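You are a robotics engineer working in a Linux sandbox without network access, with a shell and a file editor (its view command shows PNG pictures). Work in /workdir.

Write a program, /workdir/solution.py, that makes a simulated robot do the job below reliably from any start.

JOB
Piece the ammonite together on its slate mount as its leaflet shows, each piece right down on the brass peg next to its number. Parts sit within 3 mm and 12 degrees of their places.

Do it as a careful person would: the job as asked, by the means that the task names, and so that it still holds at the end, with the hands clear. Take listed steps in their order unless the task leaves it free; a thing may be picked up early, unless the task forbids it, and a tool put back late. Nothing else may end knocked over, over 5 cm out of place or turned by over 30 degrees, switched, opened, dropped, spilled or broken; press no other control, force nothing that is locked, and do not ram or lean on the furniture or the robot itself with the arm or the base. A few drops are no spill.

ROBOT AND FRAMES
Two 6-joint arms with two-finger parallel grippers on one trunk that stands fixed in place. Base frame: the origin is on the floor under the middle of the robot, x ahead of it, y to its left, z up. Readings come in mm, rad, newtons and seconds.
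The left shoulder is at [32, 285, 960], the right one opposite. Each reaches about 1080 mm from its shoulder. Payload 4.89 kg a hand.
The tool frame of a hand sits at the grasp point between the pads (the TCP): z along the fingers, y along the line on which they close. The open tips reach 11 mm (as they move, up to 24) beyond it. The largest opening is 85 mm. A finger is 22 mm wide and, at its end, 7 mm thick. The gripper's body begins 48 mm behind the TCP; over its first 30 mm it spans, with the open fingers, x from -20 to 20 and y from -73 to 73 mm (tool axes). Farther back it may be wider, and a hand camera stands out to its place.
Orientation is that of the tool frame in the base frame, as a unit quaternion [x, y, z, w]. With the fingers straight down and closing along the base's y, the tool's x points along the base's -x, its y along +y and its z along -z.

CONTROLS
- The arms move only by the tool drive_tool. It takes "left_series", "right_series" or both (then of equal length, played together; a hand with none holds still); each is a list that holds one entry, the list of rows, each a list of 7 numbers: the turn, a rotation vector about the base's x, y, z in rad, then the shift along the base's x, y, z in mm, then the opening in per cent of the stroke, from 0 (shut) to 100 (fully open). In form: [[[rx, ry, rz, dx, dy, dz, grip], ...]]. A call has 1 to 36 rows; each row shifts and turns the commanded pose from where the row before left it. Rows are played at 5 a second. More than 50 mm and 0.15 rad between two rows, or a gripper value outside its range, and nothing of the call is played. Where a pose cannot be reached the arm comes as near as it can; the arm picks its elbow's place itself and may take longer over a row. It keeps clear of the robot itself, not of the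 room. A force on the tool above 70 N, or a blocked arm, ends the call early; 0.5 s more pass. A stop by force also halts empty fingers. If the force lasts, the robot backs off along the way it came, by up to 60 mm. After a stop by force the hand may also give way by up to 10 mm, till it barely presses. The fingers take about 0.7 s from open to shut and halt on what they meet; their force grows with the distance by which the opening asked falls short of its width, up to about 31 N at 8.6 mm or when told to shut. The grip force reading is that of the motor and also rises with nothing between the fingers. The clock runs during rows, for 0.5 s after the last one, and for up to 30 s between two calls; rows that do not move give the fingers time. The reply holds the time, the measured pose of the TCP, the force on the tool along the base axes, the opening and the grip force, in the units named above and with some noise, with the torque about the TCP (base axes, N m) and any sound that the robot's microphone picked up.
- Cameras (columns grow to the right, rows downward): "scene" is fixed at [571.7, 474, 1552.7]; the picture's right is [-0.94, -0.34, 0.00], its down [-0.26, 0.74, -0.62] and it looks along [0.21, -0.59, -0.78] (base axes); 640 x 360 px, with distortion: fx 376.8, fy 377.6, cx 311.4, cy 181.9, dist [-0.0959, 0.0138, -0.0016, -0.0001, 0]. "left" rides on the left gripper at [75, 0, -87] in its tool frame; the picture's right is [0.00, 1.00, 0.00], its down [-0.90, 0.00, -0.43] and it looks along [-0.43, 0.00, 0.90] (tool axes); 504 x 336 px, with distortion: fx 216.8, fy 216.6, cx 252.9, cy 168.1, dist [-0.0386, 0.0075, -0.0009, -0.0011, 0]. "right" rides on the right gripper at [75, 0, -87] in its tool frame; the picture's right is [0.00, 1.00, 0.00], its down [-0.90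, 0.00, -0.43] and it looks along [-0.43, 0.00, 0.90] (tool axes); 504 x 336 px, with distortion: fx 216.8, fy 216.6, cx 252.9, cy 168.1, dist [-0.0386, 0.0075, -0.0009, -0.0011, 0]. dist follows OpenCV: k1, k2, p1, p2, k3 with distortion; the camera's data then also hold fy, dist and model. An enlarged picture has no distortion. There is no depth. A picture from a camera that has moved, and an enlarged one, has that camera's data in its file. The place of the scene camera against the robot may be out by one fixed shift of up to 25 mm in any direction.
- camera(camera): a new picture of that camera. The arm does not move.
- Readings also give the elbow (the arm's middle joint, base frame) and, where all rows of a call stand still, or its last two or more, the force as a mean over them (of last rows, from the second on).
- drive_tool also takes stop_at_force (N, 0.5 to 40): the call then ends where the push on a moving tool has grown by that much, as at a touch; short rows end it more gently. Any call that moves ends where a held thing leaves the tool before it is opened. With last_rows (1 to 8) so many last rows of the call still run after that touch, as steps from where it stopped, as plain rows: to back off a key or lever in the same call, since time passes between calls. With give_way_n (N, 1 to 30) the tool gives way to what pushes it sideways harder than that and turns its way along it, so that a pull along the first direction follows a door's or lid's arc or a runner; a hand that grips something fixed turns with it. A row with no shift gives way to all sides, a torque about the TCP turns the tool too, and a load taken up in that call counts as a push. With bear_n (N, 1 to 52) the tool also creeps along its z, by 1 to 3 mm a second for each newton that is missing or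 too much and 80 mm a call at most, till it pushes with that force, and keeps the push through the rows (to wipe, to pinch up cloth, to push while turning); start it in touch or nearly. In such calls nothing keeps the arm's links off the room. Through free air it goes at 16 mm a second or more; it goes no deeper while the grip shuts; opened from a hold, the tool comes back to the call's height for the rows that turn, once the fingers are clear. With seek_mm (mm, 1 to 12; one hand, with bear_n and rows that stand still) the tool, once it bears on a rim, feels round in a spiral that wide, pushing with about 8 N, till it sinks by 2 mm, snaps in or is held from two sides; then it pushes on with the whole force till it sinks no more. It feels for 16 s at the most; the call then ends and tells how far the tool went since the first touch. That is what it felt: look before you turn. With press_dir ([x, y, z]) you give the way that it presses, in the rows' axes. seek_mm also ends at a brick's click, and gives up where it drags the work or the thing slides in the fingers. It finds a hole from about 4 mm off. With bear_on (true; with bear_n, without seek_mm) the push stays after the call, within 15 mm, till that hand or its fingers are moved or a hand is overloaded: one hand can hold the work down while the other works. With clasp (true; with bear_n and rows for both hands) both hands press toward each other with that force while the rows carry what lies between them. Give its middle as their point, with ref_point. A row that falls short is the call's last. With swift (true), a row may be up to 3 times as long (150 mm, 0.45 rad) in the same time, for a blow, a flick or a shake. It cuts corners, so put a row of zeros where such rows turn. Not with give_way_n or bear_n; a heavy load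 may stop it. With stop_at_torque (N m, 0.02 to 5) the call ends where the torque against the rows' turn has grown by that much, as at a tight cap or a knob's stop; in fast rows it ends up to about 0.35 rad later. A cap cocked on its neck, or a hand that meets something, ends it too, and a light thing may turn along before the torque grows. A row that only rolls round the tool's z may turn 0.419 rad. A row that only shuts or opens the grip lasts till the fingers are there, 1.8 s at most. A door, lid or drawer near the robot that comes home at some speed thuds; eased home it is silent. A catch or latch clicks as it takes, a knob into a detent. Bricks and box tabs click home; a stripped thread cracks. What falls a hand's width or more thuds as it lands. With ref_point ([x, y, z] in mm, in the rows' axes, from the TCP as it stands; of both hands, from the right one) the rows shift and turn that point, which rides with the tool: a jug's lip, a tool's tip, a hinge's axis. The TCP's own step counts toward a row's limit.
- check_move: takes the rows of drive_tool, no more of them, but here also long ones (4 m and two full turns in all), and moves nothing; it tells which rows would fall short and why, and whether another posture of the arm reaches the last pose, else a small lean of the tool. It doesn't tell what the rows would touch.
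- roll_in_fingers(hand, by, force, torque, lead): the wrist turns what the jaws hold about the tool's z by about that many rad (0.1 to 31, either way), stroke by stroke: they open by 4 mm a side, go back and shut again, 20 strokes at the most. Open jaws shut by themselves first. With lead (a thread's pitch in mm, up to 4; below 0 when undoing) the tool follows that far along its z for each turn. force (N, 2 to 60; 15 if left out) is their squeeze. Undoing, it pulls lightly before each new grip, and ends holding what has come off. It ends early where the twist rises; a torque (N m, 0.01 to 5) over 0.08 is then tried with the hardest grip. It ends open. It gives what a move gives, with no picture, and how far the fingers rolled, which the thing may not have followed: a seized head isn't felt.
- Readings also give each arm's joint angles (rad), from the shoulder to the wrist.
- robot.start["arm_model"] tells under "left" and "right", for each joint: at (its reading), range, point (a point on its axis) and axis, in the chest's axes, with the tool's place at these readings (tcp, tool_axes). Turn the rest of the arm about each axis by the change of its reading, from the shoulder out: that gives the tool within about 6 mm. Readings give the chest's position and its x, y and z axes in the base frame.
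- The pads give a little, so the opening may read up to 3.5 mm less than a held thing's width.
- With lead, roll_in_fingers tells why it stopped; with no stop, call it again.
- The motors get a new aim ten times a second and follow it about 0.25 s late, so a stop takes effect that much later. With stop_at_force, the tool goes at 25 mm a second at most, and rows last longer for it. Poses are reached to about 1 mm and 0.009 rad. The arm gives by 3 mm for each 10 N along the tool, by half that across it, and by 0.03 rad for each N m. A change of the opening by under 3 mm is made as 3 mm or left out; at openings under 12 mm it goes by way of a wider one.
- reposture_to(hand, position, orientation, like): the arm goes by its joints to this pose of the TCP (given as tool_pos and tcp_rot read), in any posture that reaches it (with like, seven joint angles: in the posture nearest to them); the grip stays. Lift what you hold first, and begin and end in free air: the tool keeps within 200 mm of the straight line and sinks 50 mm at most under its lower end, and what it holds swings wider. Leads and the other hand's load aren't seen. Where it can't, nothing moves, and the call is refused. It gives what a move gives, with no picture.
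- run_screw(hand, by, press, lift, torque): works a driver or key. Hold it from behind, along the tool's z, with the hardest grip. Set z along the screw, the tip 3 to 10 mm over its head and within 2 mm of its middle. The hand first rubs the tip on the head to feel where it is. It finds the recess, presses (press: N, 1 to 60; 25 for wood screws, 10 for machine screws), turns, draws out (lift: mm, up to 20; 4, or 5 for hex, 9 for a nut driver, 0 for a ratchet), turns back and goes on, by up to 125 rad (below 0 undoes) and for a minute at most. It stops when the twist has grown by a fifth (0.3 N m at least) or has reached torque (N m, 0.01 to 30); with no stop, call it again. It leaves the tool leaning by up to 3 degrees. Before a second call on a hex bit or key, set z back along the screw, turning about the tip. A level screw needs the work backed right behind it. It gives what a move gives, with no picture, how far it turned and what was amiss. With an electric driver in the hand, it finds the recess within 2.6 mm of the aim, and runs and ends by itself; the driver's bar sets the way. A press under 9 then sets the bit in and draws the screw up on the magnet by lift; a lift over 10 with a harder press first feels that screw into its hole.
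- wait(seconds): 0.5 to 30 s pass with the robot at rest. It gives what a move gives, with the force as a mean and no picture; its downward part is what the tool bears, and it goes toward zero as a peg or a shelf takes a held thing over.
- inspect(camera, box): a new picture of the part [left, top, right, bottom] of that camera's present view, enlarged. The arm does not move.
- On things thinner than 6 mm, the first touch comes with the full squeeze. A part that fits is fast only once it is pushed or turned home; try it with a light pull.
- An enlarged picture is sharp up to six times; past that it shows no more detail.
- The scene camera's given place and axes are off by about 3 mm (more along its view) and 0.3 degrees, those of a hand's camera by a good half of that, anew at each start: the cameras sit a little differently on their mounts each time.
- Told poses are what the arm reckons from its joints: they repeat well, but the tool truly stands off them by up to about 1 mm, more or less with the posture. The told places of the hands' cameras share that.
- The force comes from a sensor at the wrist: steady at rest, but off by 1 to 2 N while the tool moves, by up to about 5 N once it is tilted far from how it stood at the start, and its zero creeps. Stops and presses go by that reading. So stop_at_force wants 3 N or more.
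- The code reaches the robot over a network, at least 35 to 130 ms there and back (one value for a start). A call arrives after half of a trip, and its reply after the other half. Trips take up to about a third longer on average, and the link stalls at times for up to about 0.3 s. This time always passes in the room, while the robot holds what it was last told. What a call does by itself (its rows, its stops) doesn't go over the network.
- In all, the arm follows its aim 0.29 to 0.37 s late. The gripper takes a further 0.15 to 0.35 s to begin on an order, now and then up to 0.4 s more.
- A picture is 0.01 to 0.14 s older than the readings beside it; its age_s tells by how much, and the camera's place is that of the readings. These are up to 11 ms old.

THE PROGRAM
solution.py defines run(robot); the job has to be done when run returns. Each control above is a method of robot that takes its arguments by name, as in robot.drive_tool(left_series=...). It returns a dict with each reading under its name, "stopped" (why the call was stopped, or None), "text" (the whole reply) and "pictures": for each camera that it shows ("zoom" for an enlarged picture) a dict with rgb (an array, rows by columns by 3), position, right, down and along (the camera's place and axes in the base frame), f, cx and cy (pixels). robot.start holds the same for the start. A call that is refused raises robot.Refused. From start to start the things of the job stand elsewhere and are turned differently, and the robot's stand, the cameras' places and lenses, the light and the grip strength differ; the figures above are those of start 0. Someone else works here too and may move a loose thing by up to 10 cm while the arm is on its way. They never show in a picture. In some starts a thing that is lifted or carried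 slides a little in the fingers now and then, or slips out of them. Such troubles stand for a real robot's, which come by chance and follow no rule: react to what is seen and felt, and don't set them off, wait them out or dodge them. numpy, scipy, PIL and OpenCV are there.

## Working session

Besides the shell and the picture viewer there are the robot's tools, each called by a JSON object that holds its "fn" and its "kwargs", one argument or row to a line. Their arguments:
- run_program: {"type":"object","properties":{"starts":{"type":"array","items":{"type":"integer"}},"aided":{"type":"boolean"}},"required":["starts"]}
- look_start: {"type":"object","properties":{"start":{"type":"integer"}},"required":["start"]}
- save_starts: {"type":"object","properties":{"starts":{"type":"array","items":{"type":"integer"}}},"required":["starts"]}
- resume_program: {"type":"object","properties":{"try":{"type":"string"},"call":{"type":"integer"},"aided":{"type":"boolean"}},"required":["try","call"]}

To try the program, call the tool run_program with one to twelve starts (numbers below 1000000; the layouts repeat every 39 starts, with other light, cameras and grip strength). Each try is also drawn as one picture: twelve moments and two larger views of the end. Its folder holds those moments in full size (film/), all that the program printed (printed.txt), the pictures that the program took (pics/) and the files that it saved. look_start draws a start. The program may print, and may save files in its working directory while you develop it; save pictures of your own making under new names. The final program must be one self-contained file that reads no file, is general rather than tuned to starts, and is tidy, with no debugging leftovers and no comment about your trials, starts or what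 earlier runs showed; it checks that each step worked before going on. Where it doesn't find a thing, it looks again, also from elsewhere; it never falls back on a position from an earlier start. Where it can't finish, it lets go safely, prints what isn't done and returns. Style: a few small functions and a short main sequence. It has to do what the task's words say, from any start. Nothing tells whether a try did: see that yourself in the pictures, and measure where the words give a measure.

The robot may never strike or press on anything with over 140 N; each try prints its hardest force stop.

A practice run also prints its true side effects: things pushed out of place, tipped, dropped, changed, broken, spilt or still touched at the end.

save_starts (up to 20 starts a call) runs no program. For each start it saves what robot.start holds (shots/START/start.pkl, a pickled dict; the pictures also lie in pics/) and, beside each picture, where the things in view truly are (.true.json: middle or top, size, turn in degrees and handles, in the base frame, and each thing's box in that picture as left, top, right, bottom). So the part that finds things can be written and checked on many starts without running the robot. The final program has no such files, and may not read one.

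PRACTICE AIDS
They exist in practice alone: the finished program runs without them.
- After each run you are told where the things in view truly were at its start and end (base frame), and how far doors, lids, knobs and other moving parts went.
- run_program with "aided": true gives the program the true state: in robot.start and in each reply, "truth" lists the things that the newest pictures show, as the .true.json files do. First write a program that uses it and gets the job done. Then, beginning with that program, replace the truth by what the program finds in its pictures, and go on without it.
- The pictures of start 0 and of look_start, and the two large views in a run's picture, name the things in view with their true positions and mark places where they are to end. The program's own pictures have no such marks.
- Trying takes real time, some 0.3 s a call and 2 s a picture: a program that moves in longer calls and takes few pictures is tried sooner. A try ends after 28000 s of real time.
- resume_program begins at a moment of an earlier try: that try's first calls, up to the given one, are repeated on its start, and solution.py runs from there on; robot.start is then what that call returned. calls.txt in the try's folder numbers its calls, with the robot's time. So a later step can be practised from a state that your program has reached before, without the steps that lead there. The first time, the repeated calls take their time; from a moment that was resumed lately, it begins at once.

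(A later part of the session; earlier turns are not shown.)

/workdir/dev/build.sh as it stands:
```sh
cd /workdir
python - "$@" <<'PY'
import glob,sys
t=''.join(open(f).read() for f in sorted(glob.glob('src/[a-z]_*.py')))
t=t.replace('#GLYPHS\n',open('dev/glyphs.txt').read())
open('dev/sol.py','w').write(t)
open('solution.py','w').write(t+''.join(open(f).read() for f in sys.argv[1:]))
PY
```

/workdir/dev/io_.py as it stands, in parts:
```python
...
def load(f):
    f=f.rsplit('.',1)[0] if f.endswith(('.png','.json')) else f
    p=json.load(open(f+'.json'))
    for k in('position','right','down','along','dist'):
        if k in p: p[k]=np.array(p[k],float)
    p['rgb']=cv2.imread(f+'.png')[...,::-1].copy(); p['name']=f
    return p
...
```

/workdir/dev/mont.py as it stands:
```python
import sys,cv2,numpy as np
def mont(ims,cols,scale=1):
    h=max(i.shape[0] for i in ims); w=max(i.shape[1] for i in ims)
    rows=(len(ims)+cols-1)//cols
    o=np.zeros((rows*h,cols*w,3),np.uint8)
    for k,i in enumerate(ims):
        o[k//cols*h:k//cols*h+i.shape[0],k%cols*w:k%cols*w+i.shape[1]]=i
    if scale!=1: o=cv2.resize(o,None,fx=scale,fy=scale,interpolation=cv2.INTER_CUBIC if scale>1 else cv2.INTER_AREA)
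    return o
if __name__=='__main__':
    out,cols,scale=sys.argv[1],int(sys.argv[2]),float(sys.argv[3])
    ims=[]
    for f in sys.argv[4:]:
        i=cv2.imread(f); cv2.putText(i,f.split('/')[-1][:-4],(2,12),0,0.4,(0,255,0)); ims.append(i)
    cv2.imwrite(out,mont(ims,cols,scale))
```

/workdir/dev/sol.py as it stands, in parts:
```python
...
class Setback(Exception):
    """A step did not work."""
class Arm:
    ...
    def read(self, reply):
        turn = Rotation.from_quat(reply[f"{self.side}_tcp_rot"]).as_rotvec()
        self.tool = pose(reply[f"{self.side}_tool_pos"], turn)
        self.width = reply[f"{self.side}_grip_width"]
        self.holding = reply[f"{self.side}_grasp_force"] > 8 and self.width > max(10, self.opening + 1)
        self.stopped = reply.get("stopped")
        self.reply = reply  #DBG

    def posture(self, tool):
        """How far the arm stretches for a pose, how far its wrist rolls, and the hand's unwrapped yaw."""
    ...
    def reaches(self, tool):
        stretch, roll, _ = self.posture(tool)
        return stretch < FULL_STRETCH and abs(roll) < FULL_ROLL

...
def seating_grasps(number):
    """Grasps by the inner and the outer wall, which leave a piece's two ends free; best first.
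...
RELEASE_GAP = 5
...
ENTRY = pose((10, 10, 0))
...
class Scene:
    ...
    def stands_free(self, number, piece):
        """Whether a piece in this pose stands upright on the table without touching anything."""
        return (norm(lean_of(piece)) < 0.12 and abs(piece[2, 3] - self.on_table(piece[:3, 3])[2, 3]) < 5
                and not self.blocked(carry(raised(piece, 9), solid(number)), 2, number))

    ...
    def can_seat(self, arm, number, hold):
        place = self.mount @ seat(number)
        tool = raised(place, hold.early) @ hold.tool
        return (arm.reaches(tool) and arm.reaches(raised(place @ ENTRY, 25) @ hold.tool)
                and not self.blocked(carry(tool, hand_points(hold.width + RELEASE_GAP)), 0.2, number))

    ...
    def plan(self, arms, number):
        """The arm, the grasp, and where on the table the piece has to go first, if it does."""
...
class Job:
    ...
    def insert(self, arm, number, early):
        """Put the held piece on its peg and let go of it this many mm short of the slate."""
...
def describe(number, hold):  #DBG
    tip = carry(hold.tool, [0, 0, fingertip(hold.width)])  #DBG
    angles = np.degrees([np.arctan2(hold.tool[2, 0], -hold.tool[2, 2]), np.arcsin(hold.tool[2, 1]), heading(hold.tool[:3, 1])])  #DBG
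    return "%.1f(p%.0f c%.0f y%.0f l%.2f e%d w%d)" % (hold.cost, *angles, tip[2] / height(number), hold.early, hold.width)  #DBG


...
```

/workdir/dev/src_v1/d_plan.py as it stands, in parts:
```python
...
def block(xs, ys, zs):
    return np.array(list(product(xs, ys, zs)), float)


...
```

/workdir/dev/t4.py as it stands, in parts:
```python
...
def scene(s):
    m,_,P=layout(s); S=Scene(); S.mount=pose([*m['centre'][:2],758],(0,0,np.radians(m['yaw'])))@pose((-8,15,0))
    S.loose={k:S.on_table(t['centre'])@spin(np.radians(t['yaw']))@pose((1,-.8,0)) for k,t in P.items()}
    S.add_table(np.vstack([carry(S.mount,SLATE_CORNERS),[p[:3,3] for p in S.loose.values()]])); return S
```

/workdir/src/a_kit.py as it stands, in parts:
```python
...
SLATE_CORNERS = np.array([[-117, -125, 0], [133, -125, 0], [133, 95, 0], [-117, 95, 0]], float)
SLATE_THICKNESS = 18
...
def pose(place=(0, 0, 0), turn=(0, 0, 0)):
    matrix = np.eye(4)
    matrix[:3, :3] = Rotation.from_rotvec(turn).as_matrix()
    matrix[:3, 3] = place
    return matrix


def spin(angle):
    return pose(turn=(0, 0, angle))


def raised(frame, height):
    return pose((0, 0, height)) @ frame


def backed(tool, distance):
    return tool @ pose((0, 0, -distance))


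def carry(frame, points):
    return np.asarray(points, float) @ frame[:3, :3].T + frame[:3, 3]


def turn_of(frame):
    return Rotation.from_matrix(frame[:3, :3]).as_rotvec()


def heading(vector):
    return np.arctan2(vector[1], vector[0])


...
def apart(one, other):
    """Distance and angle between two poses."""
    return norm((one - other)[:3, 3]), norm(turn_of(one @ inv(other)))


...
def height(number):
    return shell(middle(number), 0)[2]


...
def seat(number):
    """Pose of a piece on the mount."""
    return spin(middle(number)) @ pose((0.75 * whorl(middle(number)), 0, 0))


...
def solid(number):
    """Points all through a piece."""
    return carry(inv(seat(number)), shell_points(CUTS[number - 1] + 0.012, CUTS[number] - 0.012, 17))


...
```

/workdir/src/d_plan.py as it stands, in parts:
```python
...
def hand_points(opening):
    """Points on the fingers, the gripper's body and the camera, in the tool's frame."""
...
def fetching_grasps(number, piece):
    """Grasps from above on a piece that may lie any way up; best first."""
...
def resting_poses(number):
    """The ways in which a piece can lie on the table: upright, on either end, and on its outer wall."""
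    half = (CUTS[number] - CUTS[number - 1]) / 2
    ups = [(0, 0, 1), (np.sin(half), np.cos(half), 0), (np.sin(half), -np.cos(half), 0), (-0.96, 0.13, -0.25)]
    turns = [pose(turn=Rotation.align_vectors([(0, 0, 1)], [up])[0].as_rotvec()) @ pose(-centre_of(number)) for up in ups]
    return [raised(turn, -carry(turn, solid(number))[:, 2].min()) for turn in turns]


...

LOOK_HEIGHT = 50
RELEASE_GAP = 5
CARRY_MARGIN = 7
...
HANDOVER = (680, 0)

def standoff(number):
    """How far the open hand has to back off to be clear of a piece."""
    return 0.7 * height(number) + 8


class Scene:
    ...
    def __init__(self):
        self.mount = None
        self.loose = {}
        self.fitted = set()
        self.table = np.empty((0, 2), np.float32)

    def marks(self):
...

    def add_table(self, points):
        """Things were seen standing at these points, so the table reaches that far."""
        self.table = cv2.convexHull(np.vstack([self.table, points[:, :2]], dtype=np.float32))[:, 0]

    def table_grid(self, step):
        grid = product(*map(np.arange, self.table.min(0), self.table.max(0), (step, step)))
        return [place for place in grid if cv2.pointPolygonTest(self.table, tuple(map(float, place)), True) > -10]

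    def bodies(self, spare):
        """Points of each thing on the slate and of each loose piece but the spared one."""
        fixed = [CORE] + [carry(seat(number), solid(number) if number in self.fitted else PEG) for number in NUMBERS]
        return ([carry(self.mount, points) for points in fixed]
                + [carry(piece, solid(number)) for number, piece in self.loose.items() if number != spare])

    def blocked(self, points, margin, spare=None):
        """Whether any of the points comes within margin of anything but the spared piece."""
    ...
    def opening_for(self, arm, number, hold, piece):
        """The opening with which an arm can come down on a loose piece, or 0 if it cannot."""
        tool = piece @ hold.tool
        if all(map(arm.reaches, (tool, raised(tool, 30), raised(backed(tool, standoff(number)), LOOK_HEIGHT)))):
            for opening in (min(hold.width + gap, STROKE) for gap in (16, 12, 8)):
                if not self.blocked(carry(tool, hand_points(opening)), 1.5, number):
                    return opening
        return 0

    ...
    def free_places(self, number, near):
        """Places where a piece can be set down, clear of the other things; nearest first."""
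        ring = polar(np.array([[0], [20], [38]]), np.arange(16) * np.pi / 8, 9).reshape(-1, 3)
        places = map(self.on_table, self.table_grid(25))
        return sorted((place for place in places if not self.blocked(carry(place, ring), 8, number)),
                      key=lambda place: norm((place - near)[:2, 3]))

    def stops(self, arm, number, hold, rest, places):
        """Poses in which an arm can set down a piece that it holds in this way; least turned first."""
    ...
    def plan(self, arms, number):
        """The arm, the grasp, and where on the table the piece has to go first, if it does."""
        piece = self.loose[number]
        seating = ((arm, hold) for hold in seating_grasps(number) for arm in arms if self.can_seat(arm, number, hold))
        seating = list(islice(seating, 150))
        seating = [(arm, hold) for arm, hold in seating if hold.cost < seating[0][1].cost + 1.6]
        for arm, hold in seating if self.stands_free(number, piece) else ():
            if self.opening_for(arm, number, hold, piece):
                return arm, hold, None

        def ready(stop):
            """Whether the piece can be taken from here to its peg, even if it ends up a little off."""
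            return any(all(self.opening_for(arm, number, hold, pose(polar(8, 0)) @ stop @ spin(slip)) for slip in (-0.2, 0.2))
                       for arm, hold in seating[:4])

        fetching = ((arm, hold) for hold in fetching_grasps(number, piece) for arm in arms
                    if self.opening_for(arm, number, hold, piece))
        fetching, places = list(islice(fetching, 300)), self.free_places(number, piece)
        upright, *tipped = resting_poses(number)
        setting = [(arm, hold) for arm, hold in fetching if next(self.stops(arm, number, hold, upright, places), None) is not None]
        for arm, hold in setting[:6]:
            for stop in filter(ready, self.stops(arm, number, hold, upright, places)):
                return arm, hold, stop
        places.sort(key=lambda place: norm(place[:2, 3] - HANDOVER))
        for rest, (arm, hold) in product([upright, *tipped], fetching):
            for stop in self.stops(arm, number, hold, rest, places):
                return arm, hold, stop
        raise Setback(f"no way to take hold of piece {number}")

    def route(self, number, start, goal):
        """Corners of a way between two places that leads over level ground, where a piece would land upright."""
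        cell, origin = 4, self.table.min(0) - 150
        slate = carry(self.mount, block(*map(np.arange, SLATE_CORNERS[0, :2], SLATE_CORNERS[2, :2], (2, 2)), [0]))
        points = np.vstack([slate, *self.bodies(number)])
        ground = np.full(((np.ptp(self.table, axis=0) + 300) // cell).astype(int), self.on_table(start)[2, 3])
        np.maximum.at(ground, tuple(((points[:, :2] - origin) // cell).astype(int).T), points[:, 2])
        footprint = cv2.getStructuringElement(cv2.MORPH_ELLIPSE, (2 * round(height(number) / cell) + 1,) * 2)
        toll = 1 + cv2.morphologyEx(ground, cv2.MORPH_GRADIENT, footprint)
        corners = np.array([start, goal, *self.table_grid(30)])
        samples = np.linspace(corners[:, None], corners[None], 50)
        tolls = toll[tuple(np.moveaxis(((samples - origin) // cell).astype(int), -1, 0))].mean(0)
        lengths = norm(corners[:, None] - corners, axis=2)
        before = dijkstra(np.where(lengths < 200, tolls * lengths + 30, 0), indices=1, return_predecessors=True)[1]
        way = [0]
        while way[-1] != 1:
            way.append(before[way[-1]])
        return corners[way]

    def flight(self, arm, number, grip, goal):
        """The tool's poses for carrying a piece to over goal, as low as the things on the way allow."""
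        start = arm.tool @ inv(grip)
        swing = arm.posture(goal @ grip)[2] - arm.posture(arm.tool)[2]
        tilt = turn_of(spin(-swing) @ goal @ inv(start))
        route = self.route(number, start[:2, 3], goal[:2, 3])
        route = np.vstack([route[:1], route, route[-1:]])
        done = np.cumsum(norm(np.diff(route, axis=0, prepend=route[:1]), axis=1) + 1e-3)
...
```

```bash
cd /workdir && cat src/e_job.py; cat dev/t4.py dev/t5.py
```

```text
# ---------------------------------------------------------------- the job

AHEAD = np.array([830.0, 0, 760])
TILE = 150
MOUNT_SLACK = (10, 10, 1, 0.004, 0.004, 0.1)
SQUEEZE = 7
SEATED = (2.5, np.radians(8))


class Job:
    def __init__(self, robot):
        self.arms = [Arm(robot, side) for side in ("left", "right")]
        self.scene = Scene()
        self.active = None
        self.grip = np.eye(4)

    def use(self, arm):
        """Only one hand is over the table at a time."""
        if self.active not in (None, arm):
            self.active.park()
        self.active = arm
        return arm

    def arm_for(self, point):
        """The active arm if the point is near enough for it, else the one on the point's side."""
        if self.active and point[1] * self.active.sign > -120:
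            return self.active
        return self.use(self.arms[int(point[1] < 0)])

    def find_mount(self):
        """Look for the mount from several sides until its printed lines match."""
        around = AHEAD if self.scene.mount is None else self.scene.mount[:3, 3]
        marks = self.scene.marks()
        for offset in ([0, 0, 0], [-80, 130, 0], [-80, -130, 0], [100, 0, 0]):
            arm = self.arm_for(around + offset)
            arm.go(arm.gaze(around + offset + [40, 0, 0], 0, 0.45, 300))
            view = arm.zoom(around + offset + [40, 0, 0], 300)
            for rise in (0, -20, 20, -40, 40):
                guess = spot_mount(view, around + offset + [0, 0, rise], marks)
                mount, (lines, _) = track(view, marks, guess, (10, 10, 10, 0.01, 0.01, 0.1), (5, 3, 2, 1))
                print("mount", mount[:3, 3].round(1), lines, _, len(marks[0][0]))  #DBG
                if lines > 0.4 * len(marks[0][0]):
                    self.scene.mount = mount
                    self.scene.table = np.vstack([self.scene.table, carry(mount, SLATE_CORNERS)[:, :2]], dtype=np.float32)
                    return
        raise Setback("the mount was not found")

    def calibrate_camera(self, arm):
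        """Learn how the hand's camera sits by looking at the bare mount from five sides."""
        views, mounts = [], []
        marks, target = printed_marks(0), carry(self.scene.mount, [0, -15, 0])
        for yaw, tilt in np.radians([(-80, 40), (-40, 10), (0, 45), (40, 10), (80, 40)]):
            arm.go(arm.gaze(target, heading(target - arm.root) + yaw, tilt, 210))
            view = arm.zoom(target, 110)
            mount, (lines, _) = track(view, marks, self.scene.mount, (9, 9, 9, 0.03, 0.03, 0.1), (7, 4, 2.5, 1.5, 1, 0.6))
            if lines < 0.4 * len(marks[0][0]):
                raise Setback("the mount is not where it was")
            views.append(view)
            mounts.append(mount)
        arm.correction, self.scene.mount = calibrate(views, mounts)
        print("calibrated", arm.side, arm.correction[:3, 3].round(2), self.scene.mount[:3, 3].round(2))  #DBG

    def note(self, pieces):
        """Take freshly seen pieces into the scene."""
        for number, piece in pieces.items():
            if number not in self.scene.fitted:
                self.scene.loose[number] = piece
                self.scene.table = np.vstack([self.scene.table, piece[:2, 3]], dtype=np.float32)

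    def search(self, numbers, tiles, yaw=0.0):
        """Read the labels on one tile of the table after another until these pieces are known."""
        for tile in tiles:
            if all(number in self.scene.loose for number in numbers):
                return
            frame = self.scene.on_table(tile)
            arm = self.arm_for(tile)
            arm.go(arm.gaze(frame[:3, 3] + [0, 0, 28], yaw, 0.3 + max(0, tile[0] - 850) / 900, 290))
            view = arm.zoom(frame[:3, 3] + [0, 0, 28], 95)
            self.note(read_labels(view, frame, 88) if view else {})

    def survey(self):
        for arm in self.arms:
            arm.park()
        self.find_mount()
        for arm in self.arms:
            self.calibrate_camera(self.use(arm))
        centre = self.scene.mount[:2, 3]
        tiles = [centre + TILE * np.array([x * (-1) ** row, y]) for row, y in enumerate(np.arange(-2.5, 3))
                 for x in np.arange(-1.5, 2)]
        self.search(NUMBERS, tiles)
        print("survey", sorted(self.scene.loose))  #DBG

    def find_piece(self, number, near):
        """Search ever farther from where a piece was, then once more from another side."""
        self.scene.loose.pop(number, None)
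        steps = sorted(product(range(-3, 4), range(-6, 7)), key=norm)
        tiles = [near[:2] + TILE * np.array(step) for step in steps]
        tiles = [tile for tile in tiles if (np.abs(tile - self.scene.mount[:2, 3]) < [340, 560]).all()]
        self.search([number], tiles[:9])
        self.search([number], [tile + [40, 40] for tile in tiles], yaw=0.5)
        if number not in self.scene.loose:
            raise Setback(f"piece {number} was not found")

    def approach(self, number):
        """Bring an open hand just over a piece, making sure on the way that it is still there."""
        for _ in range(6):
            arm, hold, stop = self.scene.plan(self.arms, number)
            print("plan", number, arm.side, describe(number, hold), None if stop is None else stop[:3, 3].round(), self.active.reply["clock"])  #DBG
            piece = self.scene.loose[number]
            arm.opening = self.scene.opening_for(arm, number, hold, piece)
            self.use(arm).go(raised(piece @ hold.tool, LOOK_HEIGHT))
            view = arm.zoom(piece[:3, 3] + [0, 0, 25], 80)
            seen = read_labels(view, self.scene.on_table(piece[:3, 3]), 85)
            self.note(seen)
            if number not in seen:
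                print("  GONE", number)  #DBG
                self.find_piece(number, piece[:3, 3])
            elif apart(seen[number], piece)[0] < 8 and self.scene.opening_for(arm, number, hold, seen[number]):
                piece = seen[number]
                arm.go(raised(piece @ hold.tool, 0.7 * height(number) + 8), stop_at_force=8)
                exact = measure_piece(arm, number, piece)
                if exact is not None and apart(exact, piece)[0] < 4:
                    print("  exact", (inv(piece) @ exact)[:3, 3].round(1), exact[:3, 3].round(1), np.degrees(lean_of(exact)).round(1))  #DBG
                    self.scene.loose[number] = exact
                    return arm, hold, stop
                arm.go(raised(piece @ hold.tool, LOOK_HEIGHT))
            print("  MOVED", number)  #DBG
        raise Setback(f"piece {number} could not be approached")

    def check_grip(self, arm, number):
        """Measure the tool's pose in the frame of the held piece anew."""
        piece = measure_piece(arm, number, arm.tool @ inv(self.grip)) if arm.holding else None
        if piece is None:
            raise Setback(f"piece {number} is not seen in the fingers")
        change = self.grip @ inv(arm.tool) @ piece  #DBG
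        print("  in hand", change[:3, 3].round(2), np.degrees(turn_of(change)).round(1), arm.width, arm.reply[arm.side + "_force"])  #DBG
        self.grip = inv(piece) @ arm.tool

    def pick(self, arm, number, hold):
        arm.go(self.scene.loose[number] @ hold.tool, step=5, stop_at_force=6)
        arm.grip(hold.width - SQUEEZE)
        self.grip = hold.tool
        if not arm.holding or arm.width > hold.width + 5:
            raise Setback(f"the fingers missed piece {number}")
        arm.go(raised(arm.tool, 6), step=3)
        self.check_grip(arm, number)

    def bring(self, arm, number, goal):
        """Carry the held piece, as low as the things on the way allow, to over goal."""
        start = arm.tool @ inv(self.grip)
        level = self.scene.lift_for(arm, number, self.grip, start, goal)
        print("  carry at", round(level - 740))  #DBG
        arm.go(raised(arm.tool, level - start[2, 3]), step=20)
        arm.go(raised(goal, level - goal[2, 3]) @ self.grip, step=30)
        self.check_grip(arm, number)

    def release(self, arm, gap):
        arm.grip(arm.width + gap)
        arm.go(raised(arm.tool, 20), step=8)

    def set_down(self, arm, number, place):
        self.bring(arm, number, place)
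        arm.go(raised(place, 6) @ self.grip, step=5, stop_at_force=6)
        arm.slide(raised(place, -4) @ self.grip, step=2, stop_at_force=4)
        self.scene.loose[number] = arm.tool @ inv(self.grip)
        self.release(arm, 12)
        arm.go(raised(arm.tool, LOOK_HEIGHT - 20))

    def check_mount(self, arm, point, reach):
        """Measure the mount anew round a point."""
        view = arm.zoom(point, reach)
        mount, found = track(view, self.scene.marks(), self.scene.mount, MOUNT_SLACK, (3, 2, 1, 0.6))
        print("  mount", np.array(found), (carry(mount @ inv(self.scene.mount), point) - point).round(2))  #DBG
        if sum(found) < 30:
            raise Setback("the mount is not where it was")
        self.scene.mount = mount

    def is_seated(self, arm, number):
        place = self.scene.mount @ seat(number)
        piece = measure_piece(arm, number, place, by_end=False)
        print("  RESULT", number, *(["none"] if piece is None else ((inv(place) @ piece)[:3, 3].round(2), np.degrees(turn_of(inv(place) @ piece)).round(1))))  #DBG
        return piece is not None and np.less(apart(piece, place), SEATED).all()

    def insert(self, arm, number, early):
        """Put the held piece on its peg and let go of it this many mm short of the slate."""
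        aside = pose((1, 2, 0))
        self.bring(arm, number, self.scene.mount @ seat(number) @ aside)
        self.check_mount(arm, (self.scene.mount @ seat(number))[:3, 3], 70)
        place = self.scene.mount @ seat(number)
        arm.go(raised(place @ aside, PEG_HEIGHT + 4) @ self.grip, step=5, stop_at_force=6)
        self.check_grip(arm, number)
        arm.settle(raised(place, PEG_HEIGHT + 1.5) @ self.grip)
        arm.slide(raised(place, early - 1.5) @ self.grip, step=2, stop_at_force=6)
        print("  down", (inv(place) @ arm.tool @ inv(self.grip))[:3, 3].round(2), arm.reply[arm.side + "_force"], str(arm.stopped)[:70])  #DBG
        if (arm.tool @ inv(self.grip) - place)[2, 3] > early + 0.5 and arm.stopped or (arm.tool @ inv(self.grip) - place)[2, 3] > early + 1.5:
            arm.drive(np.zeros((3, 6)), bear_n=12, seek_mm=3, press_dir=[0, 0, -1])
            print("  SEEK", (inv(place) @ arm.tool @ inv(self.grip))[:3, 3].round(2), arm.reply["text"].split("chest axes")[-1][60:400].replace("\n", " "))  #DBG
        self.check_grip(arm, number)
        print("  let go at", (inv(place) @ arm.tool @ inv(self.grip))[:3, 3].round(2))  #DBG
        self.scene.loose[number] = arm.tool @ inv(self.grip)
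        self.release(arm, RELEASE_GAP + 1)
        if not self.is_seated(arm, number):
            raise Setback(f"piece {number} is not down on its peg")
        del self.scene.loose[number]
        self.scene.fitted.add(number)
        arm.go(raised(arm.tool, LOOK_HEIGHT - 30))

    def let_go(self):
        """Open the fingers a little and raise the hand clear."""
        arm = self.active
        arm.grip(arm.width + RELEASE_GAP + 1)
        arm.slide(raised(arm.tool, LOOK_HEIGHT), step=15)

    def recover(self, number):
        """Put down what is still held, and find out where things are now."""
        arm = self.active
        piece = arm.tool @ inv(self.grip)
        if arm.holding:
            places = (place @ spin(heading(piece[:3, 0])) for place in self.scene.free_places(number, piece))
            self.set_down(arm, number, next(place for place in places if arm.reaches(raised(place, 40) @ self.grip)))
        else:
            self.let_go()
            self.take_stock()
            if number not in self.scene.fitted:
                self.find_piece(number, piece[:3, 3])

    def take_stock(self):
        """Look over the whole mount and see which pieces sit on their pegs."""
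        centre = self.scene.mount[:3, 3]
        arm = self.arm_for(centre)
        arm.go(arm.gaze(centre, 0, 0.5, 210))
        self.check_mount(arm, centre, 125)
        self.scene.fitted = {number for number in NUMBERS[:len(self.scene.fitted) + 1] if self.is_seated(arm, number)}

    def fit(self, number):
        for _ in range(6):
            try:
                arm, hold, stop = self.approach(number)
                self.pick(arm, number, hold)
                if stop is None:
                    self.insert(arm, number, hold.early)
                else:
                    self.set_down(arm, number, stop)
            except Setback as setback:
                print("SETBACK", setback)
                self.recover(number)
            if number in self.scene.fitted:
                return
        raise Setback(f"piece {number} could not be fitted")


def describe(number, hold):  #DBG
    tip = carry(hold.tool, [0, 0, fingertip(hold.width)])  #DBG
    angles = np.degrees([np.arctan2(hold.tool[2, 0], -hold.tool[2, 2]), np.arcsin(hold.tool[2, 1]), heading(hold.tool[:3, 1])])  #DBG
    return "%.1f(p%.0f c%.0f y%.0f l%.2f e%d w%d)" % (hold.cost, *angles, tip[2] / height(number), hold.early, hold.width)  #DBG


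def run(robot):
    job = Job(robot)
    try:
        job.survey()
        for number in NUMBERS:
            job.fit(number)
        job.take_stock()
    except Setback as setback:
        print(setback)
        job.let_go()
    job.active.park()
    print("FITTED", len(job.scene.fitted), job.active.reply["clock"])
import sys; sys.path.insert(0,'/workdir/dev')
import pickle,time,os
os.chdir('/workdir')
from sol import *
from reach import layout
class R: start=pickle.load(open('/workdir/shots/3/start.pkl','rb'))
arms=[Arm(R,s) for s in('left','right')]
def scene(s):
    m,_,P=layout(s); S=Scene(); S.mount=pose([*m['centre'][:2],758],(0,0,np.radians(m['yaw'])))@pose((-8,15,0))
    S.loose={k:S.on_table(t['centre'])@spin(np.radians(t['yaw']))@pose((1,-.8,0)) for k,t in P.items()}
    S.add_table(np.vstack([carry(S.mount,SLATE_CORNERS),[p[:3,3] for p in S.loose.values()]])); return S
from t4 import *
for s in map(int,sys.argv[1:]):
    S=scene(s); out=[]; mx=0; lv=[]
    for k in NUMBERS:
        S.fitted=set(range(1,k))
        if k not in S.loose: continue
        for i in range(4):
            t=time.time()
            try: a,h,st=S.plan(arms,k)
            except Setback as e: out.append(f'{k}:FAIL {time.time()-t:.0f}s'); break
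            a.tool=S.loose[k]@h.tool; a.width=h.width
            path=S.flight(a,k,h.tool,S.mount@seat(k)@ENTRY if st is None else st)
            worst=max(a.posture(p)[0] for p in path); roll=max(abs(a.posture(p)[1]) for p in path)
            if worst>808 or roll>FULL_ROLL: out.append(f'{k}:REACH {worst:.0f} {np.degrees(roll):.0f}')
            if st is None:
                lv.append(round((path[0]@inv(h.tool))[2,3]-758))
                if h.cost>3.3: out.append(f'{k}:seat {describe(k,h)}')
                break
            out.append(f'{k}:{describe(k,h)} {apart(st,S.loose[k])[0]:.0f}mm {time.time()-t:.0f}s'); S.loose[k]=st
        else: out.append('LOOP')
        del S.loose[k]
    print(s,lv,' | '.join(out),flush=True)
```

```bash
cd /workdir && cat dev/x_drop.py dev/t11.py; grep -h "  mount" runs/012_start*/printed.txt | awk '{print $2,$3,$4}' | tr '\n' ';' | cut -c1-900; python - <<'E'
import json,glob
t=json.load(open(sorted(glob.glob('/workdir/shots/3/pics/*scene*.true.json'))[0]))
for x in (t if isinstance(t,list) else t.get('things',t)):
    if 'piece' not in str(x.get('name')): print(x)
E
```

```text
def run(robot):
    import pickle
    job=Job(robot); S=job.scene; job.survey()
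    rng=np.random.default_rng(1)
    spots={1:(-80,-125,0,-1),2:(70,-125,0,-1),4:(0,95,0,1),5:(-117,-60,-1,0),6:(133,-70,1,0),8:(-117,30,-1,0),9:(133,20,1,0),12:(-5,-125,0,-1),14:(-80,95,0,1),13:(80,95,0,1)}
    pegs={3:13,7:11,10:5,11:8}
    at={}
    for k in NUMBERS:
        try:
            arm,hold,stop=job.approach(k); job.pick(arm,k,hold)
            if k in spots:
                x,y,dx,dy=spots[k]; o=rng.uniform(0.1,0.45)*height(k); p=(x+dx*o,y+dy*o,0)
            else: p=seat(pegs[k])[:3,3]+polar(rng.uniform(.3,.5)*height(k),rng.uniform(0,7))
            for i in range(30):
                goal=S.mount@pose(p,(0,0,rng.uniform(0,7)))
                if arm.reaches(raised(goal,60)@job.grip): break
            job.bring(arm,k,raised(goal,25)); arm.go(raised(goal,16)@job.grip,step=5,stop_at_force=5)
            arm.grip(arm.width+14); arm.go(raised(arm.tool,70))
            S.loose[k]=raised(goal,-8); at[k]=goal; print('DROP',k,goal[:3,3].round(),round(np.degrees(heading(goal[:3,0]))))
        except Setback as e: print('X',k,e); job.let_go()
    shots=[]
    for k,g in at.items():
        t=g[:3,3]+[0,0,5]; arm=job.arm_for(t)
        for yaw,tilt in np.radians([(0,10),(-120,45),(-60,50),(0,50),(60,50),(120,45)]):
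            tool=arm.gaze(t,heading(t-arm.root)+yaw,tilt,230)
            if not arm.reaches(tool): print('skip',k,yaw); continue
            if not arm.slide(tool): print('stopped',arm.stopped)
            v=arm.zoom(t,60)
            if v: shots.append((k,np.degrees(yaw),np.degrees(tilt),v.rgb.astype(np.uint8),v.camera,v.focal,v.centre))
    pickle.dump((S.mount,at,shots),open('drops.pkl','wb'))
    job.active.park()
import sys,pickle,time; sys.path.insert(0,'dev')
from sol import *
from mont import mont
M,at,shots=pickle.load(open('runs/013_start25/drops.pkl','rb'))
truth={1:(585,77,750),2:(589,-71,751),3:(718,12,770),4:(896,80,752),5:(683,150,754),6:(690,-165,755),7:(723,76,775),9:(802,-137,765),10:(767,-42,779),11:(832,28,780),12:(625,23,767),13:(908,-58,762)}
def mk(s):
    v=View.__new__(View); v.rgb=s[3].astype(np.float32); v.camera=v.told=s[4]; v.focal=s[5]; v.centre=s[6]; v.lens=np.zeros(5); return v
core=shell(np.linspace(CUTS[0]-2*np.pi,CUTS[0],40)[:,None],np.linspace(-1,1,7))*[1,1,.62]
core=np.vstack([core.reshape(-1,3),core.reshape(-1,3)*[1,1,0]])
pegs=[carry(M@seat(n),block((-6,6),(-2.5,2.5),(0,7))) for n in NUMBERS]
ims=[]; out={}
for k in at:
    views=[mk(s) for s in shots if s[0]==k]; t=time.time()
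    bodies=[carry(M,core)]+pegs+[carry(pose((674,193,740),(0,0,1.4)),surface(14))]
    ev=[stray_stone(v,0.025,bodies) for v in views]
    places=np.array(truth[k])+block(np.arange(-15,16,2),np.arange(-15,16,2),np.arange(-10,11,2))
    c,sc=spot_stray(views,ev,k,places)
    p=out[k]=fit_outline(views,ev,k,c)
    print(k,c-truth[k],round(sc,2),'low',carry(p,surface(k))[:,2].min().round(1),'z axis',p[:3,2].round(2),'up in piece',p[2,:3].round(2),'%.0fs'%(time.time()-t),flush=True)
    for v in views:
        im=v.rgb[...,::-1].astype(np.uint8).copy()
        s=surface(k).reshape(21,25,3)
        for line,col in((s[0,[21,*range(21),22,21]],(0,255,0)),(s[-1,[21,*range(21),22,21]],(0,0,255)),(s[:,21],(255,255,0)),(s[:,22],(255,0,255)),(on_label(k,polar(1,np.linspace(0,6.3,20))[:,:2]),(255,0,0))):
            cv2.polylines(im,[v.project(carry(p,line)).astype(np.int32)],False,col,1,cv2.LINE_AA)
        x,y=v.project(c).astype(int); r=int(v.scale(c)*height(k)*1.1); im=cv2.copyMakeBorder(im,300,300,300,300,0)
        ims.append(cv2.resize(im[max(0,y+300-r):y+300+r,max(0,x+300-r):x+300+r],(160,160)) if -100<x<600 and -100<y<450 else np.zeros((160,160,3),np.uint8))
cv2.imwrite('/tmp/m.png',mont(ims,12,0.85)); pickle.dump(out,open('dev/strays.pkl','wb'))
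[345 205] [-0.47;[330 176] [;[344 212] [0.33;[347 227] [-0.58;[237 145] [-0.1;[170 92] [0.4;[127 61] [;[103 84] [-0.51;[ 78 102];[74 66] [-0.55;[70 68] [;[ 67 130];[ 71 113];[33 82] [-0.12;[ 1 241];[481 304] [-0.32;[348 224] [0.26;[331 187] [-0.17;[337 244] [0.02;[368 293] [-0.11;[317 210] [0.06;[213 121] [-0.17;[153 106] [-0.14;[115 148] [;[55 93] [-0.05;[44 93] [-0.1;[75 67] [;[ 37 116];[ 66 122];[ 70 119];[33 81] [;[ 0 227];
{'name': 'slate mount', 'centre': [872.0, 70.0, 754.0], 'size': [250.0, 220.0, 29.0], 'yaw': -88.0, 'tilt': 0, 'foot_top_z': [740.0, 769.0], 'box': [220, 164, 341, 250]}
```

```bash
cd /workdir && python - <<'E'
p='src/d_plan.py'; s=open(p).read()
s=s.replace("LOOK_HEIGHT = 50\n","CLEAR_HEIGHT = 65\n")
s=s.replace('''def standoff(number):
    """How far the open hand has to back off to be clear of a piece."""
    return 0.7 * height(number) + 8
''','''def standing_off(tool, number):
    """The pose, straight back from a grasp, in which the open hand is just clear of the piece."""
    return backed(tool, 0.7 * height(number) + 8)
''')
s=s.replace('''        self.fitted = set()
        self.table''','''        self.fitted = set()
        self.failed_grasps = []
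        self.table''')
s=s.replace('''    def add_table(self''','''    def aloft(self, tool):
        """A pose, raised if need be until the whole hand is above everything on the table."""
        return raised(tool, max(0, self.mount[2, 3] + CLEAR_HEIGHT - carry(tool, hand_points(40))[:, 2].min()))

    def add_table(self''')
s=s.replace('''        if all(map(arm.reaches, (tool, raised(tool, 30), raised(backed(tool, standoff(number)), LOOK_HEIGHT)))):
''','''        if any(np.less(apart(tool, failed), (6, 0.3)).all() for failed in self.failed_grasps):
            return 0
        if arm.reaches(tool) and arm.reaches(raised(tool, 30)) and arm.reaches(self.aloft(standing_off(tool, number))):
''')
a=s.index("        fetching = ((arm, hold) for hold in fetching_grasps"); 
s=s[:a]+'''        fetching = ((arm, hold) for hold in fetching_grasps(number, piece) for arm in arms
                    if self.opening_for(arm, number, hold, piece))
        fetching, places = list(islice(fetching, 300)), self.free_places(number, piece)
        upright = resting_poses(number)[0]
        setting = [(arm, hold) for arm, hold in fetching if next(self.stops(arm, number, hold, upright, places), None) is not None]
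        for arm, hold in setting[:6]:
            for stop in filter(ready, self.stops(arm, number, hold, upright, places)):
                return arm, hold, stop
        return self.any_stop(number, fetching, pose((*HANDOVER, 0)))

    def any_stop(self, number, holds, near):
        """An arm and grasp out of holds, and a free place on the table for the piece, upright if possible."""
        places = self.free_places(number, near)
        for rest, (arm, hold) in product(resting_poses(number), holds):
            for stop in self.stops(arm, number, hold, rest, places):
                return arm, hold, stop
        raise Setback(f"no way to move piece {number}")

    def route(self, number, corners):
        """The way from the first corner to the last that keeps over level ground, where a piece would land upright."""
        cell, origin = 4, self.table.min(0) - 250
        slate = carry(self.mount, block(*map(np.arange, SLATE_CORNERS[0, :2], SLATE_CORNERS[2, :2], (2, 2)), [0]))
        points = np.vstack([slate, *self.bodies(number)])
        ground = np.full(((np.ptp(self.table, axis=0) + 500) // cell).astype(int), self.mount[2, 3] - SLATE_THICKNESS)
        np.maximum.at(ground, tuple(((points[:, :2] - origin) // cell).astype(int).T), points[:, 2])
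        footprint = cv2.getStructuringElement(cv2.MORPH_ELLIPSE, (2 * round(height(number) / cell) + 1,) * 2)
        toll = 1 + cv2.morphologyEx(ground, cv2.MORPH_GRADIENT, footprint)
        samples = np.linspace(corners[:, None], corners[None], 80, dtype=np.float32)
        tolls = toll[tuple(np.moveaxis(((samples - origin) // cell).astype(int), -1, 0))].mean(0)
        costs = tolls * norm(corners[:, None] - corners, axis=2) + 30
        following = dijkstra(costs, indices=len(corners) - 1, return_predecessors=True)[1]
        way = [0]
        while following[way[-1]] >= 0:
            way.append(following[way[-1]])
        return corners[way]

    def flight(self, arm, number, grip, goal):
        """The tool's poses for carrying a piece to over goal, as low as the things on the way allow."""
        start = arm.tool @ inv(grip)
        swing = arm.posture(goal @ grip)[2] - arm.posture(arm.tool)[2]
        tilt = turn_of(spin(-swing) @ goal @ inv(start))

        def tool_at(x, y, share):
            return (pose((x, y, max(start[2, 3], goal[2, 3])), (0, 0, swing * share)) @ pose(turn=tilt * share)
                    @ pose(-start[:3, 3]) @ arm.tool)

        def paths(route):
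            """The piece is turned on the way or, if the arm does not reach far enough for that, at a corner."""
            done = np.cumsum(norm(np.diff(route, axis=0, prepend=route[:1]), axis=1) + 1e-3)
            plans = [np.c_[route, done / done[-1]]]
            plans += [np.c_[np.insert(route, i, route[i], 0), np.arange(len(route) + 1) > i] for i in range(len(route))]
            for keys in plans:
                counts = np.abs(np.diff(keys, axis=0)) @ [1 / 28, 1 / 28, (abs(swing) + norm(tilt)) / 0.13]
                steps = [np.linspace(a, b, int(count) + 2)[1:] for a, b, count in zip(keys, keys[1:], counts)]
                yield [tool_at(*key) for key in np.vstack([[*route[0], 0], *steps])]

        ends = np.array([start[:2, 3], goal[:2, 3]])
        corners = [place for place in self.table_grid(30) if norm(ends - place, axis=1).sum() < norm(ends[0] - ends[1]) + 250
                   and all(arm.reaches(raised(tool_at(*place, share), 25)) for share in (0, 0.5, 1))]
        path = min([*paths(self.route(number, np.array([ends[0], *corners, ends[1]]))), *paths(ends)],
                   key=lambda tools: sum(not arm.reaches(raised(tool, 20)) for tool in tools))
        load = np.vstack([carry(inv(grip), solid(number)[::2]), hand_points(round(arm.width))])
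        lift = 12
        for tool in path:
            while self.blocked(carry(raised(tool, lift), load), CARRY_MARGIN, number):
                lift += 3
        return [raised(tool, lift) for tool in path]
'''
open(p,'w').write(s)
E
bash dev/build.sh; cd dev; (timeout 560 python t5.py 0 1 2 3 4 5 6 7 8 9 10 11 12 13 14 > /tmp/a.txt 2>&1 &) ; timeout 560 python t5.py 15 16 17 18 19 20 21 22 23 24 25 26 27 28 > /tmp/b.txt 2>&1; sleep 15; cat /tmp/a.txt /tmp/b.txt
```

```text
0 [15, 15, 18, 15, 15, 33, 36, 15, 27, 15, 15, 21, 15, 15] 2:3.7(p10 c0 y84 l0.20 e0 w30) 204mm 2s | 4:4.6(p30 c0 y84 l0.24 e0 w33) 344mm 2s | 5:0.0(p-0 c0 y174 l0.13 e0 w29) 304mm 1s | 7:REACH 869 118 | 9:REACH 808 125 | 9:seat 4.1(p10 c0 y174 l0.55 e4 w38) | 13:4.2(p20 c9 y170 l0.25 e0 w52) 62mm 2s
1 [15, 15, 15, 15, 24, 33, 18, 15, 15, 15, 15, 15, 15, 15] 4:2.3(p10 c0 y-6 l0.24 e0 w26) 105mm 2s | 7:0.0(p-0 c0 y174 l0.16 e0 w34) 186mm 2s | 9:0.0(p-0 c0 y174 l0.19 e0 w38) 50mm 2s | 13:3.0(p30 c0 y-6 l0.26 e0 w49) 104mm 2s
2 [15, 15, 18, 15, 15, 33, 36, 15, 39, 39, 15, 15, 15, 15] 
3 [15, 15, 15, 15, 33, 33, 18, 15, 21, 15, 15, 42, 15, 15] 2:3.2(p-10 c0 y-96 l0.26 e0 w30) 122mm 1s | 6:0.0(p-0 c0 y174 l0.14 e0 w30) 5mm 2s | 6:REACH 846 163 | 7:REACH 826 166 | 7:4.5(p20 c0 y84 l0.11 e0 w47) 248mm 3s | 9:0.0(p-0 c0 y174 l0.19 e0 w38) 89mm 2s | 13:4.6(p-20 c0 y-96 l0.24 e0 w57) 94mm 2s
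4 [18, 15, 18, 15, 18, 15, 18, 15, 21, 15, 15, 18, 15, 15] 7:5.0(p40 c0 y174 l0.42 e0 w34) 296mm 2s | 9:0.0(p-0 c0 y-6 l0.19 e0 w38) 60mm 2s | 13:seat 3.4(p5 c8 y173 l0.43 e2 w50)
5 [15, 15, 15, 15, 33, 33, 18, 27, 24, 15, 15, 42, 15, 15] 1:0.0(p-0 c0 y174 l0.05 e0 w21) 41mm 1s | 3:0.0(p-0 c0 y174 l0.09 e0 w25) 76mm 1s | 4:2.6(p20 c0 y174 l0.30 e0 w26) 61mm 2s | 6:0.0(p-0 c0 y174 l0.14 e0 w30) 20mm 2s | 7:0.0(p-0 c0 y174 l0.16 e0 w34) 133mm 3s | 7:seat 6.2(p-0 c-12 y174 l0.45 e4 w34) | 9:0.0(p-0 c0 y174 l0.19 e0 w38) 110mm 3s | 13:2.0(p20 c0 y174 l0.24 e0 w49) 69mm 2s
6 [15, 15, 15, 15, 24, 33, 36, 15, 24, 15, 15, 15, 15, 15] 6:REACH 810 147 | 7:0.0(p-0 c0 y174 l0.16 e0 w34) 203mm 2s
7 [15, 15, 21, 21, 33, 15, 36, 15, 15, 15, 42, 15, 48] 4:5.7(p30 c0 y-96 l0.24 e0 w33) 119mm 1s | 6:2.0(p20 c0 y174 l0.16 e0 w30) 75mm 2s | 7:REACH 858 132 | 9:0.0(p-0 c0 y174 l0.19 e0 w38) 164mm 4s | 9:0.0(p-0 c0 y174 l0.19 e0 w38) 0mm 4s | 9:0.0(p-0 c0 y174 l0.19 e0 w38) 0mm 4s | 9:0.0(p-0 c0 y174 l0.19 e0 w38) 0mm 4s | LOOP
8 [15, 15, 15, 15, 18, 15, 18, 15, 15, 15, 15, 15, 15, 15] 7:3.8(p20 c0 y84 l0.20 e0 w47) 331mm 2s | 9:0.0(p-0 c0 y-6 l0.19 e0 w38) 154mm 3s
9 [15, 15, 15, 15, 15, 33, 36, 15, 27, 15, 15, 42, 15, 15] 4:2.6(p20 c0 y-6 l0.30 e0 w26) 304mm 2s | 5:0.0(p-0 c0 y174 l0.13 e0 w29) 101mm 1s | 7:seat 3.6(p30 c0 y-6 l0.52 e2 w33) | 9:0.0(p-0 c0 y174 l0.19 e0 w38) 261mm 3s | 9:seat 4.1(p10 c4 y173 l0.52 e3 w38) | 13:2.0(p20 c0 y174 l0.24 e0 w49) 61mm 2s
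15 [15, 21, 18, 18, 18, 15, 36, 15, 30, 15, 15, 15, 15, 15] 4:2.6(p-10 c0 y-96 l0.10 e0 w33) 93mm 2s | 13:seat 3.4(p10 c0 y174 l0.52 e4 w48)
16 [15, 15, 15, 15, 33, 33, 36, 15, 15, 15, 15, 15, 15, 15] 4:7.4(p40 c-8 y-180 l0.52 e0 w27) 321mm 1s | 5:0.0(p-0 c0 y174 l0.13 e0 w29) 180mm 1s | 7:1.0(p10 c0 y174 l0.16 e0 w34) 80mm 2s | 7:seat 3.6(p30 c0 y-6 l0.52 e2 w33) | 9:0.0(p-0 c0 y174 l0.19 e0 w38) 236mm 3s | 9:seat 3.6(p-5 c0 y-6 l0.52 e4 w38)
17 [15, 15, 15, 15, 33, 15, 36, 15, 39, 15, 15, 15, 15, 15] 1:0.0(p-0 c0 y174 l0.05 e0 w21) 139mm 2s | 4:2.6(p20 c0 y174 l0.30 e0 w26) 343mm 2s | 7:1.0(p-10 c0 y174 l0.16 e0 w34) 5mm 3s | 7:seat 4.2(p35 c0 y-6 l0.55 e2 w33) | 9:0.0(p-0 c0 y174 l0.19 e0 w38) 48mm 2s | 9:REACH 814 162
18 [15, 15, 15, 18, 33, 15, 36, 15, 15, 15, 15, 42, 15, 15] 4:3.6(p30 c0 y174 l0.31 e0 w26) 239mm 2s
19 [15, 15, 15, 15, 27, 15, 36, 15, 21, 15, 30, 15, 15, 15] 9:0.0(p-0 c0 y174 l0.19 e0 w38) 109mm 2s
20 [18, 15, 18, 15, 24, 15, 36, 15, 15, 15, 15, 15, 15, 15] 7:1.0(p10 c0 y174 l0.16 e0 w34) 35mm 1s | 9:0.0(p-0 c0 y174 l0.19 e0 w38) 442mm 2s
21 [18, 15, 15, 15, 15, 33, 36, 15, 27, 15, 15, 15, 15, 15] 9:0.0(p-0 c0 y174 l0.19 e0 w38) 152mm 3s
22 [15, 15, 18, 15, 33, 15, 36, 15, 24, 15, 15, 15, 15, 15] 13:seat 3.4(p5 c8 y173 l0.43 e2 w50)
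23 [15, 15, 15, 15, 18, 18, 36, 15, 24, 15, 15, 42, 15, 15] 4:3.6(p30 c0 y-6 l0.31 e0 w26) 75mm 2s | 6:4.7(p-40 c0 y-6 l0.39 e0 w30) 294mm 2s | 13:4.4(p-20 c0 y84 l0.11 e0 w57) 102mm 2s
24 [18, 15, 18, 18, 15, 15, 18, 15, 15, 15, 15, 15, 15, 42] 4:3.1(p-10 c0 y84 l0.17 e0 w33) 202mm 1s | 7:3.5(p-10 c0 y-96 l0.10 e0 w47) 331mm 2s | 9:0.0(p-0 c0 y174 l0.19 e0 w38) 173mm 2s
25 [18, 15, 15, 15, 15, 15, 36, 15, 24, 15, 15, 42, 15, 48] 
26 [15, 15, 18, 15, 30, 33, 36, 15, 21, 15, 15, 15, 15, 15] 
27 [15, 15, 15, 15, 15, 21, 36, 15, 39, 15, 15, 15, 15, 48] 4:4.4(p10 c-10 y175 l0.42 e0 w26) 149mm 1s | 6:2.6(p20 c0 y174 l0.31 e0 w30) 190mm 2s | 9:REACH 808 160
28 [15, 18, 15, 21, 15, 15, 15, 15, 24, 15, 15, 42, 15, 15] 7:4.2(p20 c0 y-96 l0.16 e0 w47) 187mm 2s
```

```bash
cd /workdir/dev && export OMP_NUM_THREADS=1 OPENBLAS_NUM_THREADS=1 && cat > t12.py <<'E'
from t4 import *
S=scene(7); k=9; S.fitted=set(range(1,k))
for j in range(1,k): S.loose.pop(j,None)
print(S.mount[:3,3].round(), np.degrees(heading(S.mount[:3,0])).round(), (S.mount@seat(k))[:3,3].round(), sorted(S.loose))
place=S.mount@seat(k); n=0
for h in seating_grasps(k):
    tool=raised(place,h.early)@h.tool
    if not S.blocked(carry(tool,hand_points(h.width+RELEASE_GAP)),0.2,k):
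        n+=1
        if n<25: print(describe(k,h),[(round(a.posture(tool)[0]),round(np.degrees(a.posture(tool)[1])),a.reaches(raised(place @ ENTRY, 25) @ h.tool)) for a in arms])
print(n)
E
python t12.py
```

```text
[840. -13. 758.] -95.0 [869.  35. 758.] [9, 10, 11, 12, 13, 14]
2.0(p5 c0 y-6 l0.49 e3 w38) [(814, -20, np.True_), (832, -58, np.False_)]
2.3(p-0 c0 y174 l0.49 e4 w38) [(790, 159, np.True_), (822, 121, np.False_)]
2.3(p-0 c0 y-6 l0.49 e4 w38) [(790, -21, np.True_), (822, -59, np.False_)]
2.4(p-0 c0 y174 l0.52 e3 w38) [(790, 159, np.True_), (822, 121, np.False_)]
2.4(p-0 c0 y-6 l0.52 e3 w38) [(790, -21, np.True_), (822, -59, np.False_)]
2.4(p5 c0 y-6 l0.52 e3 w38) [(814, -20, np.True_), (832, -58, np.False_)]
2.4(p5 c-4 y-6 l0.46 e2 w38) [(818, -21, np.False_), (849, -58, np.False_)]
2.5(p5 c0 y-6 l0.46 e4 w38) [(814, -20, np.True_), (832, -58, np.False_)]
2.5(p-5 c0 y174 l0.49 e3 w38) [(814, 160, np.True_), (832, 122, np.False_)]
2.6(p-0 c4 y174 l0.46 e3 w38) [(794, 158, np.True_), (840, 121, np.False_)]
2.6(p-0 c-4 y-6 l0.46 e3 w38) [(794, -22, np.True_), (840, -59, np.False_)]
2.6(p-0 c4 y174 l0.49 e2 w38) [(794, 158, np.True_), (840, 121, np.False_)]
2.6(p-0 c-4 y-6 l0.49 e2 w38) [(794, -22, np.True_), (840, -59, np.False_)]
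2.6(p10 c0 y-6 l0.52 e3 w38) [(838, -20, np.False_), (842, -56, np.False_)]
2.7(p5 c-4 y-6 l0.49 e2 w38) [(818, -21, np.False_), (849, -58, np.False_)]
2.7(p5 c-4 y-6 l0.43 e3 w38) [(818, -21, np.False_), (849, -58, np.False_)]
2.7(p5 c0 y-6 l0.49 e4 w38) [(814, -20, np.True_), (832, -58, np.False_)]
2.8(p-0 c8 y174 l0.41 e2 w39) [(799, 157, np.True_), (857, 120, np.False_)]
2.8(p-0 c-8 y-6 l0.41 e2 w39) [(799, -23, np.True_), (857, -60, np.False_)]
2.8(p10 c-4 y-6 l0.46 e2 w38) [(842, -21, np.False_), (860, -56, np.False_)]
2.8(p10 c0 y-6 l0.46 e4 w38) [(838, -20, np.False_), (842, -56, np.False_)]
2.9(p-0 c0 y174 l0.55 e2 w38) [(790, 159, np.True_), (822, 121, np.False_)]
2.9(p-0 c0 y-6 l0.55 e2 w38) [(790, -21, np.True_), (822, -59, np.False_)]
2.9(p5 c0 y-6 l0.55 e2 w38) [(814, -20, np.True_), (832, -58, np.False_)]
1380
```

```bash
cd /workdir/dev && export OMP_NUM_THREADS=1 OPENBLAS_NUM_THREADS=1 && cat > t12.py <<'E'
from t4 import *
S=scene(7); k=9; S.fitted=set(range(1,k))
for j in range(1,k): S.loose.pop(j,None)
a,h,st=S.plan(arms,k); print(a.side,st.round(2)); S.loose[k]=st
print(S.stands_free(k,st))
seating = ((arm, hold) for hold in seating_grasps(k) for arm in arms if S.can_seat(arm, k, hold))
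seating = list(islice(seating, 150))
for a,h in seating[:5]: print(a.side,describe(k,h),S.opening_for(a,k,h,st),a.posture(st@h.tool))
print(len(S.free_places(k,st)),[p[:2,3].round() for p in S.free_places(k,st)[:12]]); print(S.table)
E
python t12.py
```

```text
right [[-8.9000e-01 -4.5000e-01  0.0000e+00  8.2852e+02]
 [ 4.5000e-01 -8.9000e-01  0.0000e+00 -2.1610e+02]
 [ 0.0000e+00  0.0000e+00  1.0000e+00  7.4000e+02]
 [ 0.0000e+00  0.0000e+00  0.0000e+00  1.0000e+00]]
True
left 2.3(p-0 c0 y174 l0.49 e4 w38) 0 (np.float64(891.4081368425087), np.float64(-1.5951628543455612), np.float64(-2.1519087414199998))
left 2.3(p-0 c0 y-6 l0.49 e4 w38) 0 (np.float64(891.408136842509), np.float64(1.5464297992442322), np.float64(0.9896839121697932))
left 2.4(p-0 c0 y174 l0.52 e3 w38) 0 (np.float64(891.4686792387334), np.float64(-1.5951628543455612), np.float64(-2.1519087414199998))
left 2.4(p-0 c0 y-6 l0.52 e3 w38) 0 (np.float64(891.4686792387337), np.float64(1.5464297992442322), np.float64(0.9896839121697932))
left 2.6(p-0 c4 y174 l0.46 e3 w38) 0 (np.float64(872.9230674889154), np.float64(-1.5955585042107643), np.float64(-2.1519087414199998))
70 [array([ 829., -216.]), array([ 829., -241.]), array([ 854., -216.]), array([ 804., -291.]), array([ 929., -216.]), array([ 804., -316.]), array([ 779., -316.]), array([ 954., -216.]), array([ 804., -341.]), array([ 954., -241.]), array([ 954., -191.]), array([ 829., -366.])]
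[[1030.1415    172.7272  ]
 [ 885.722     297.08176 ]
 [ 749.9615    271.8459  ]
 [ 725.31305   114.111465]
 [ 703.5241   -134.93721 ]
 [ 745.14764  -289.4318  ]
 [ 834.47217  -379.8332  ]
 [ 970.723    -391.09692 ]]
```

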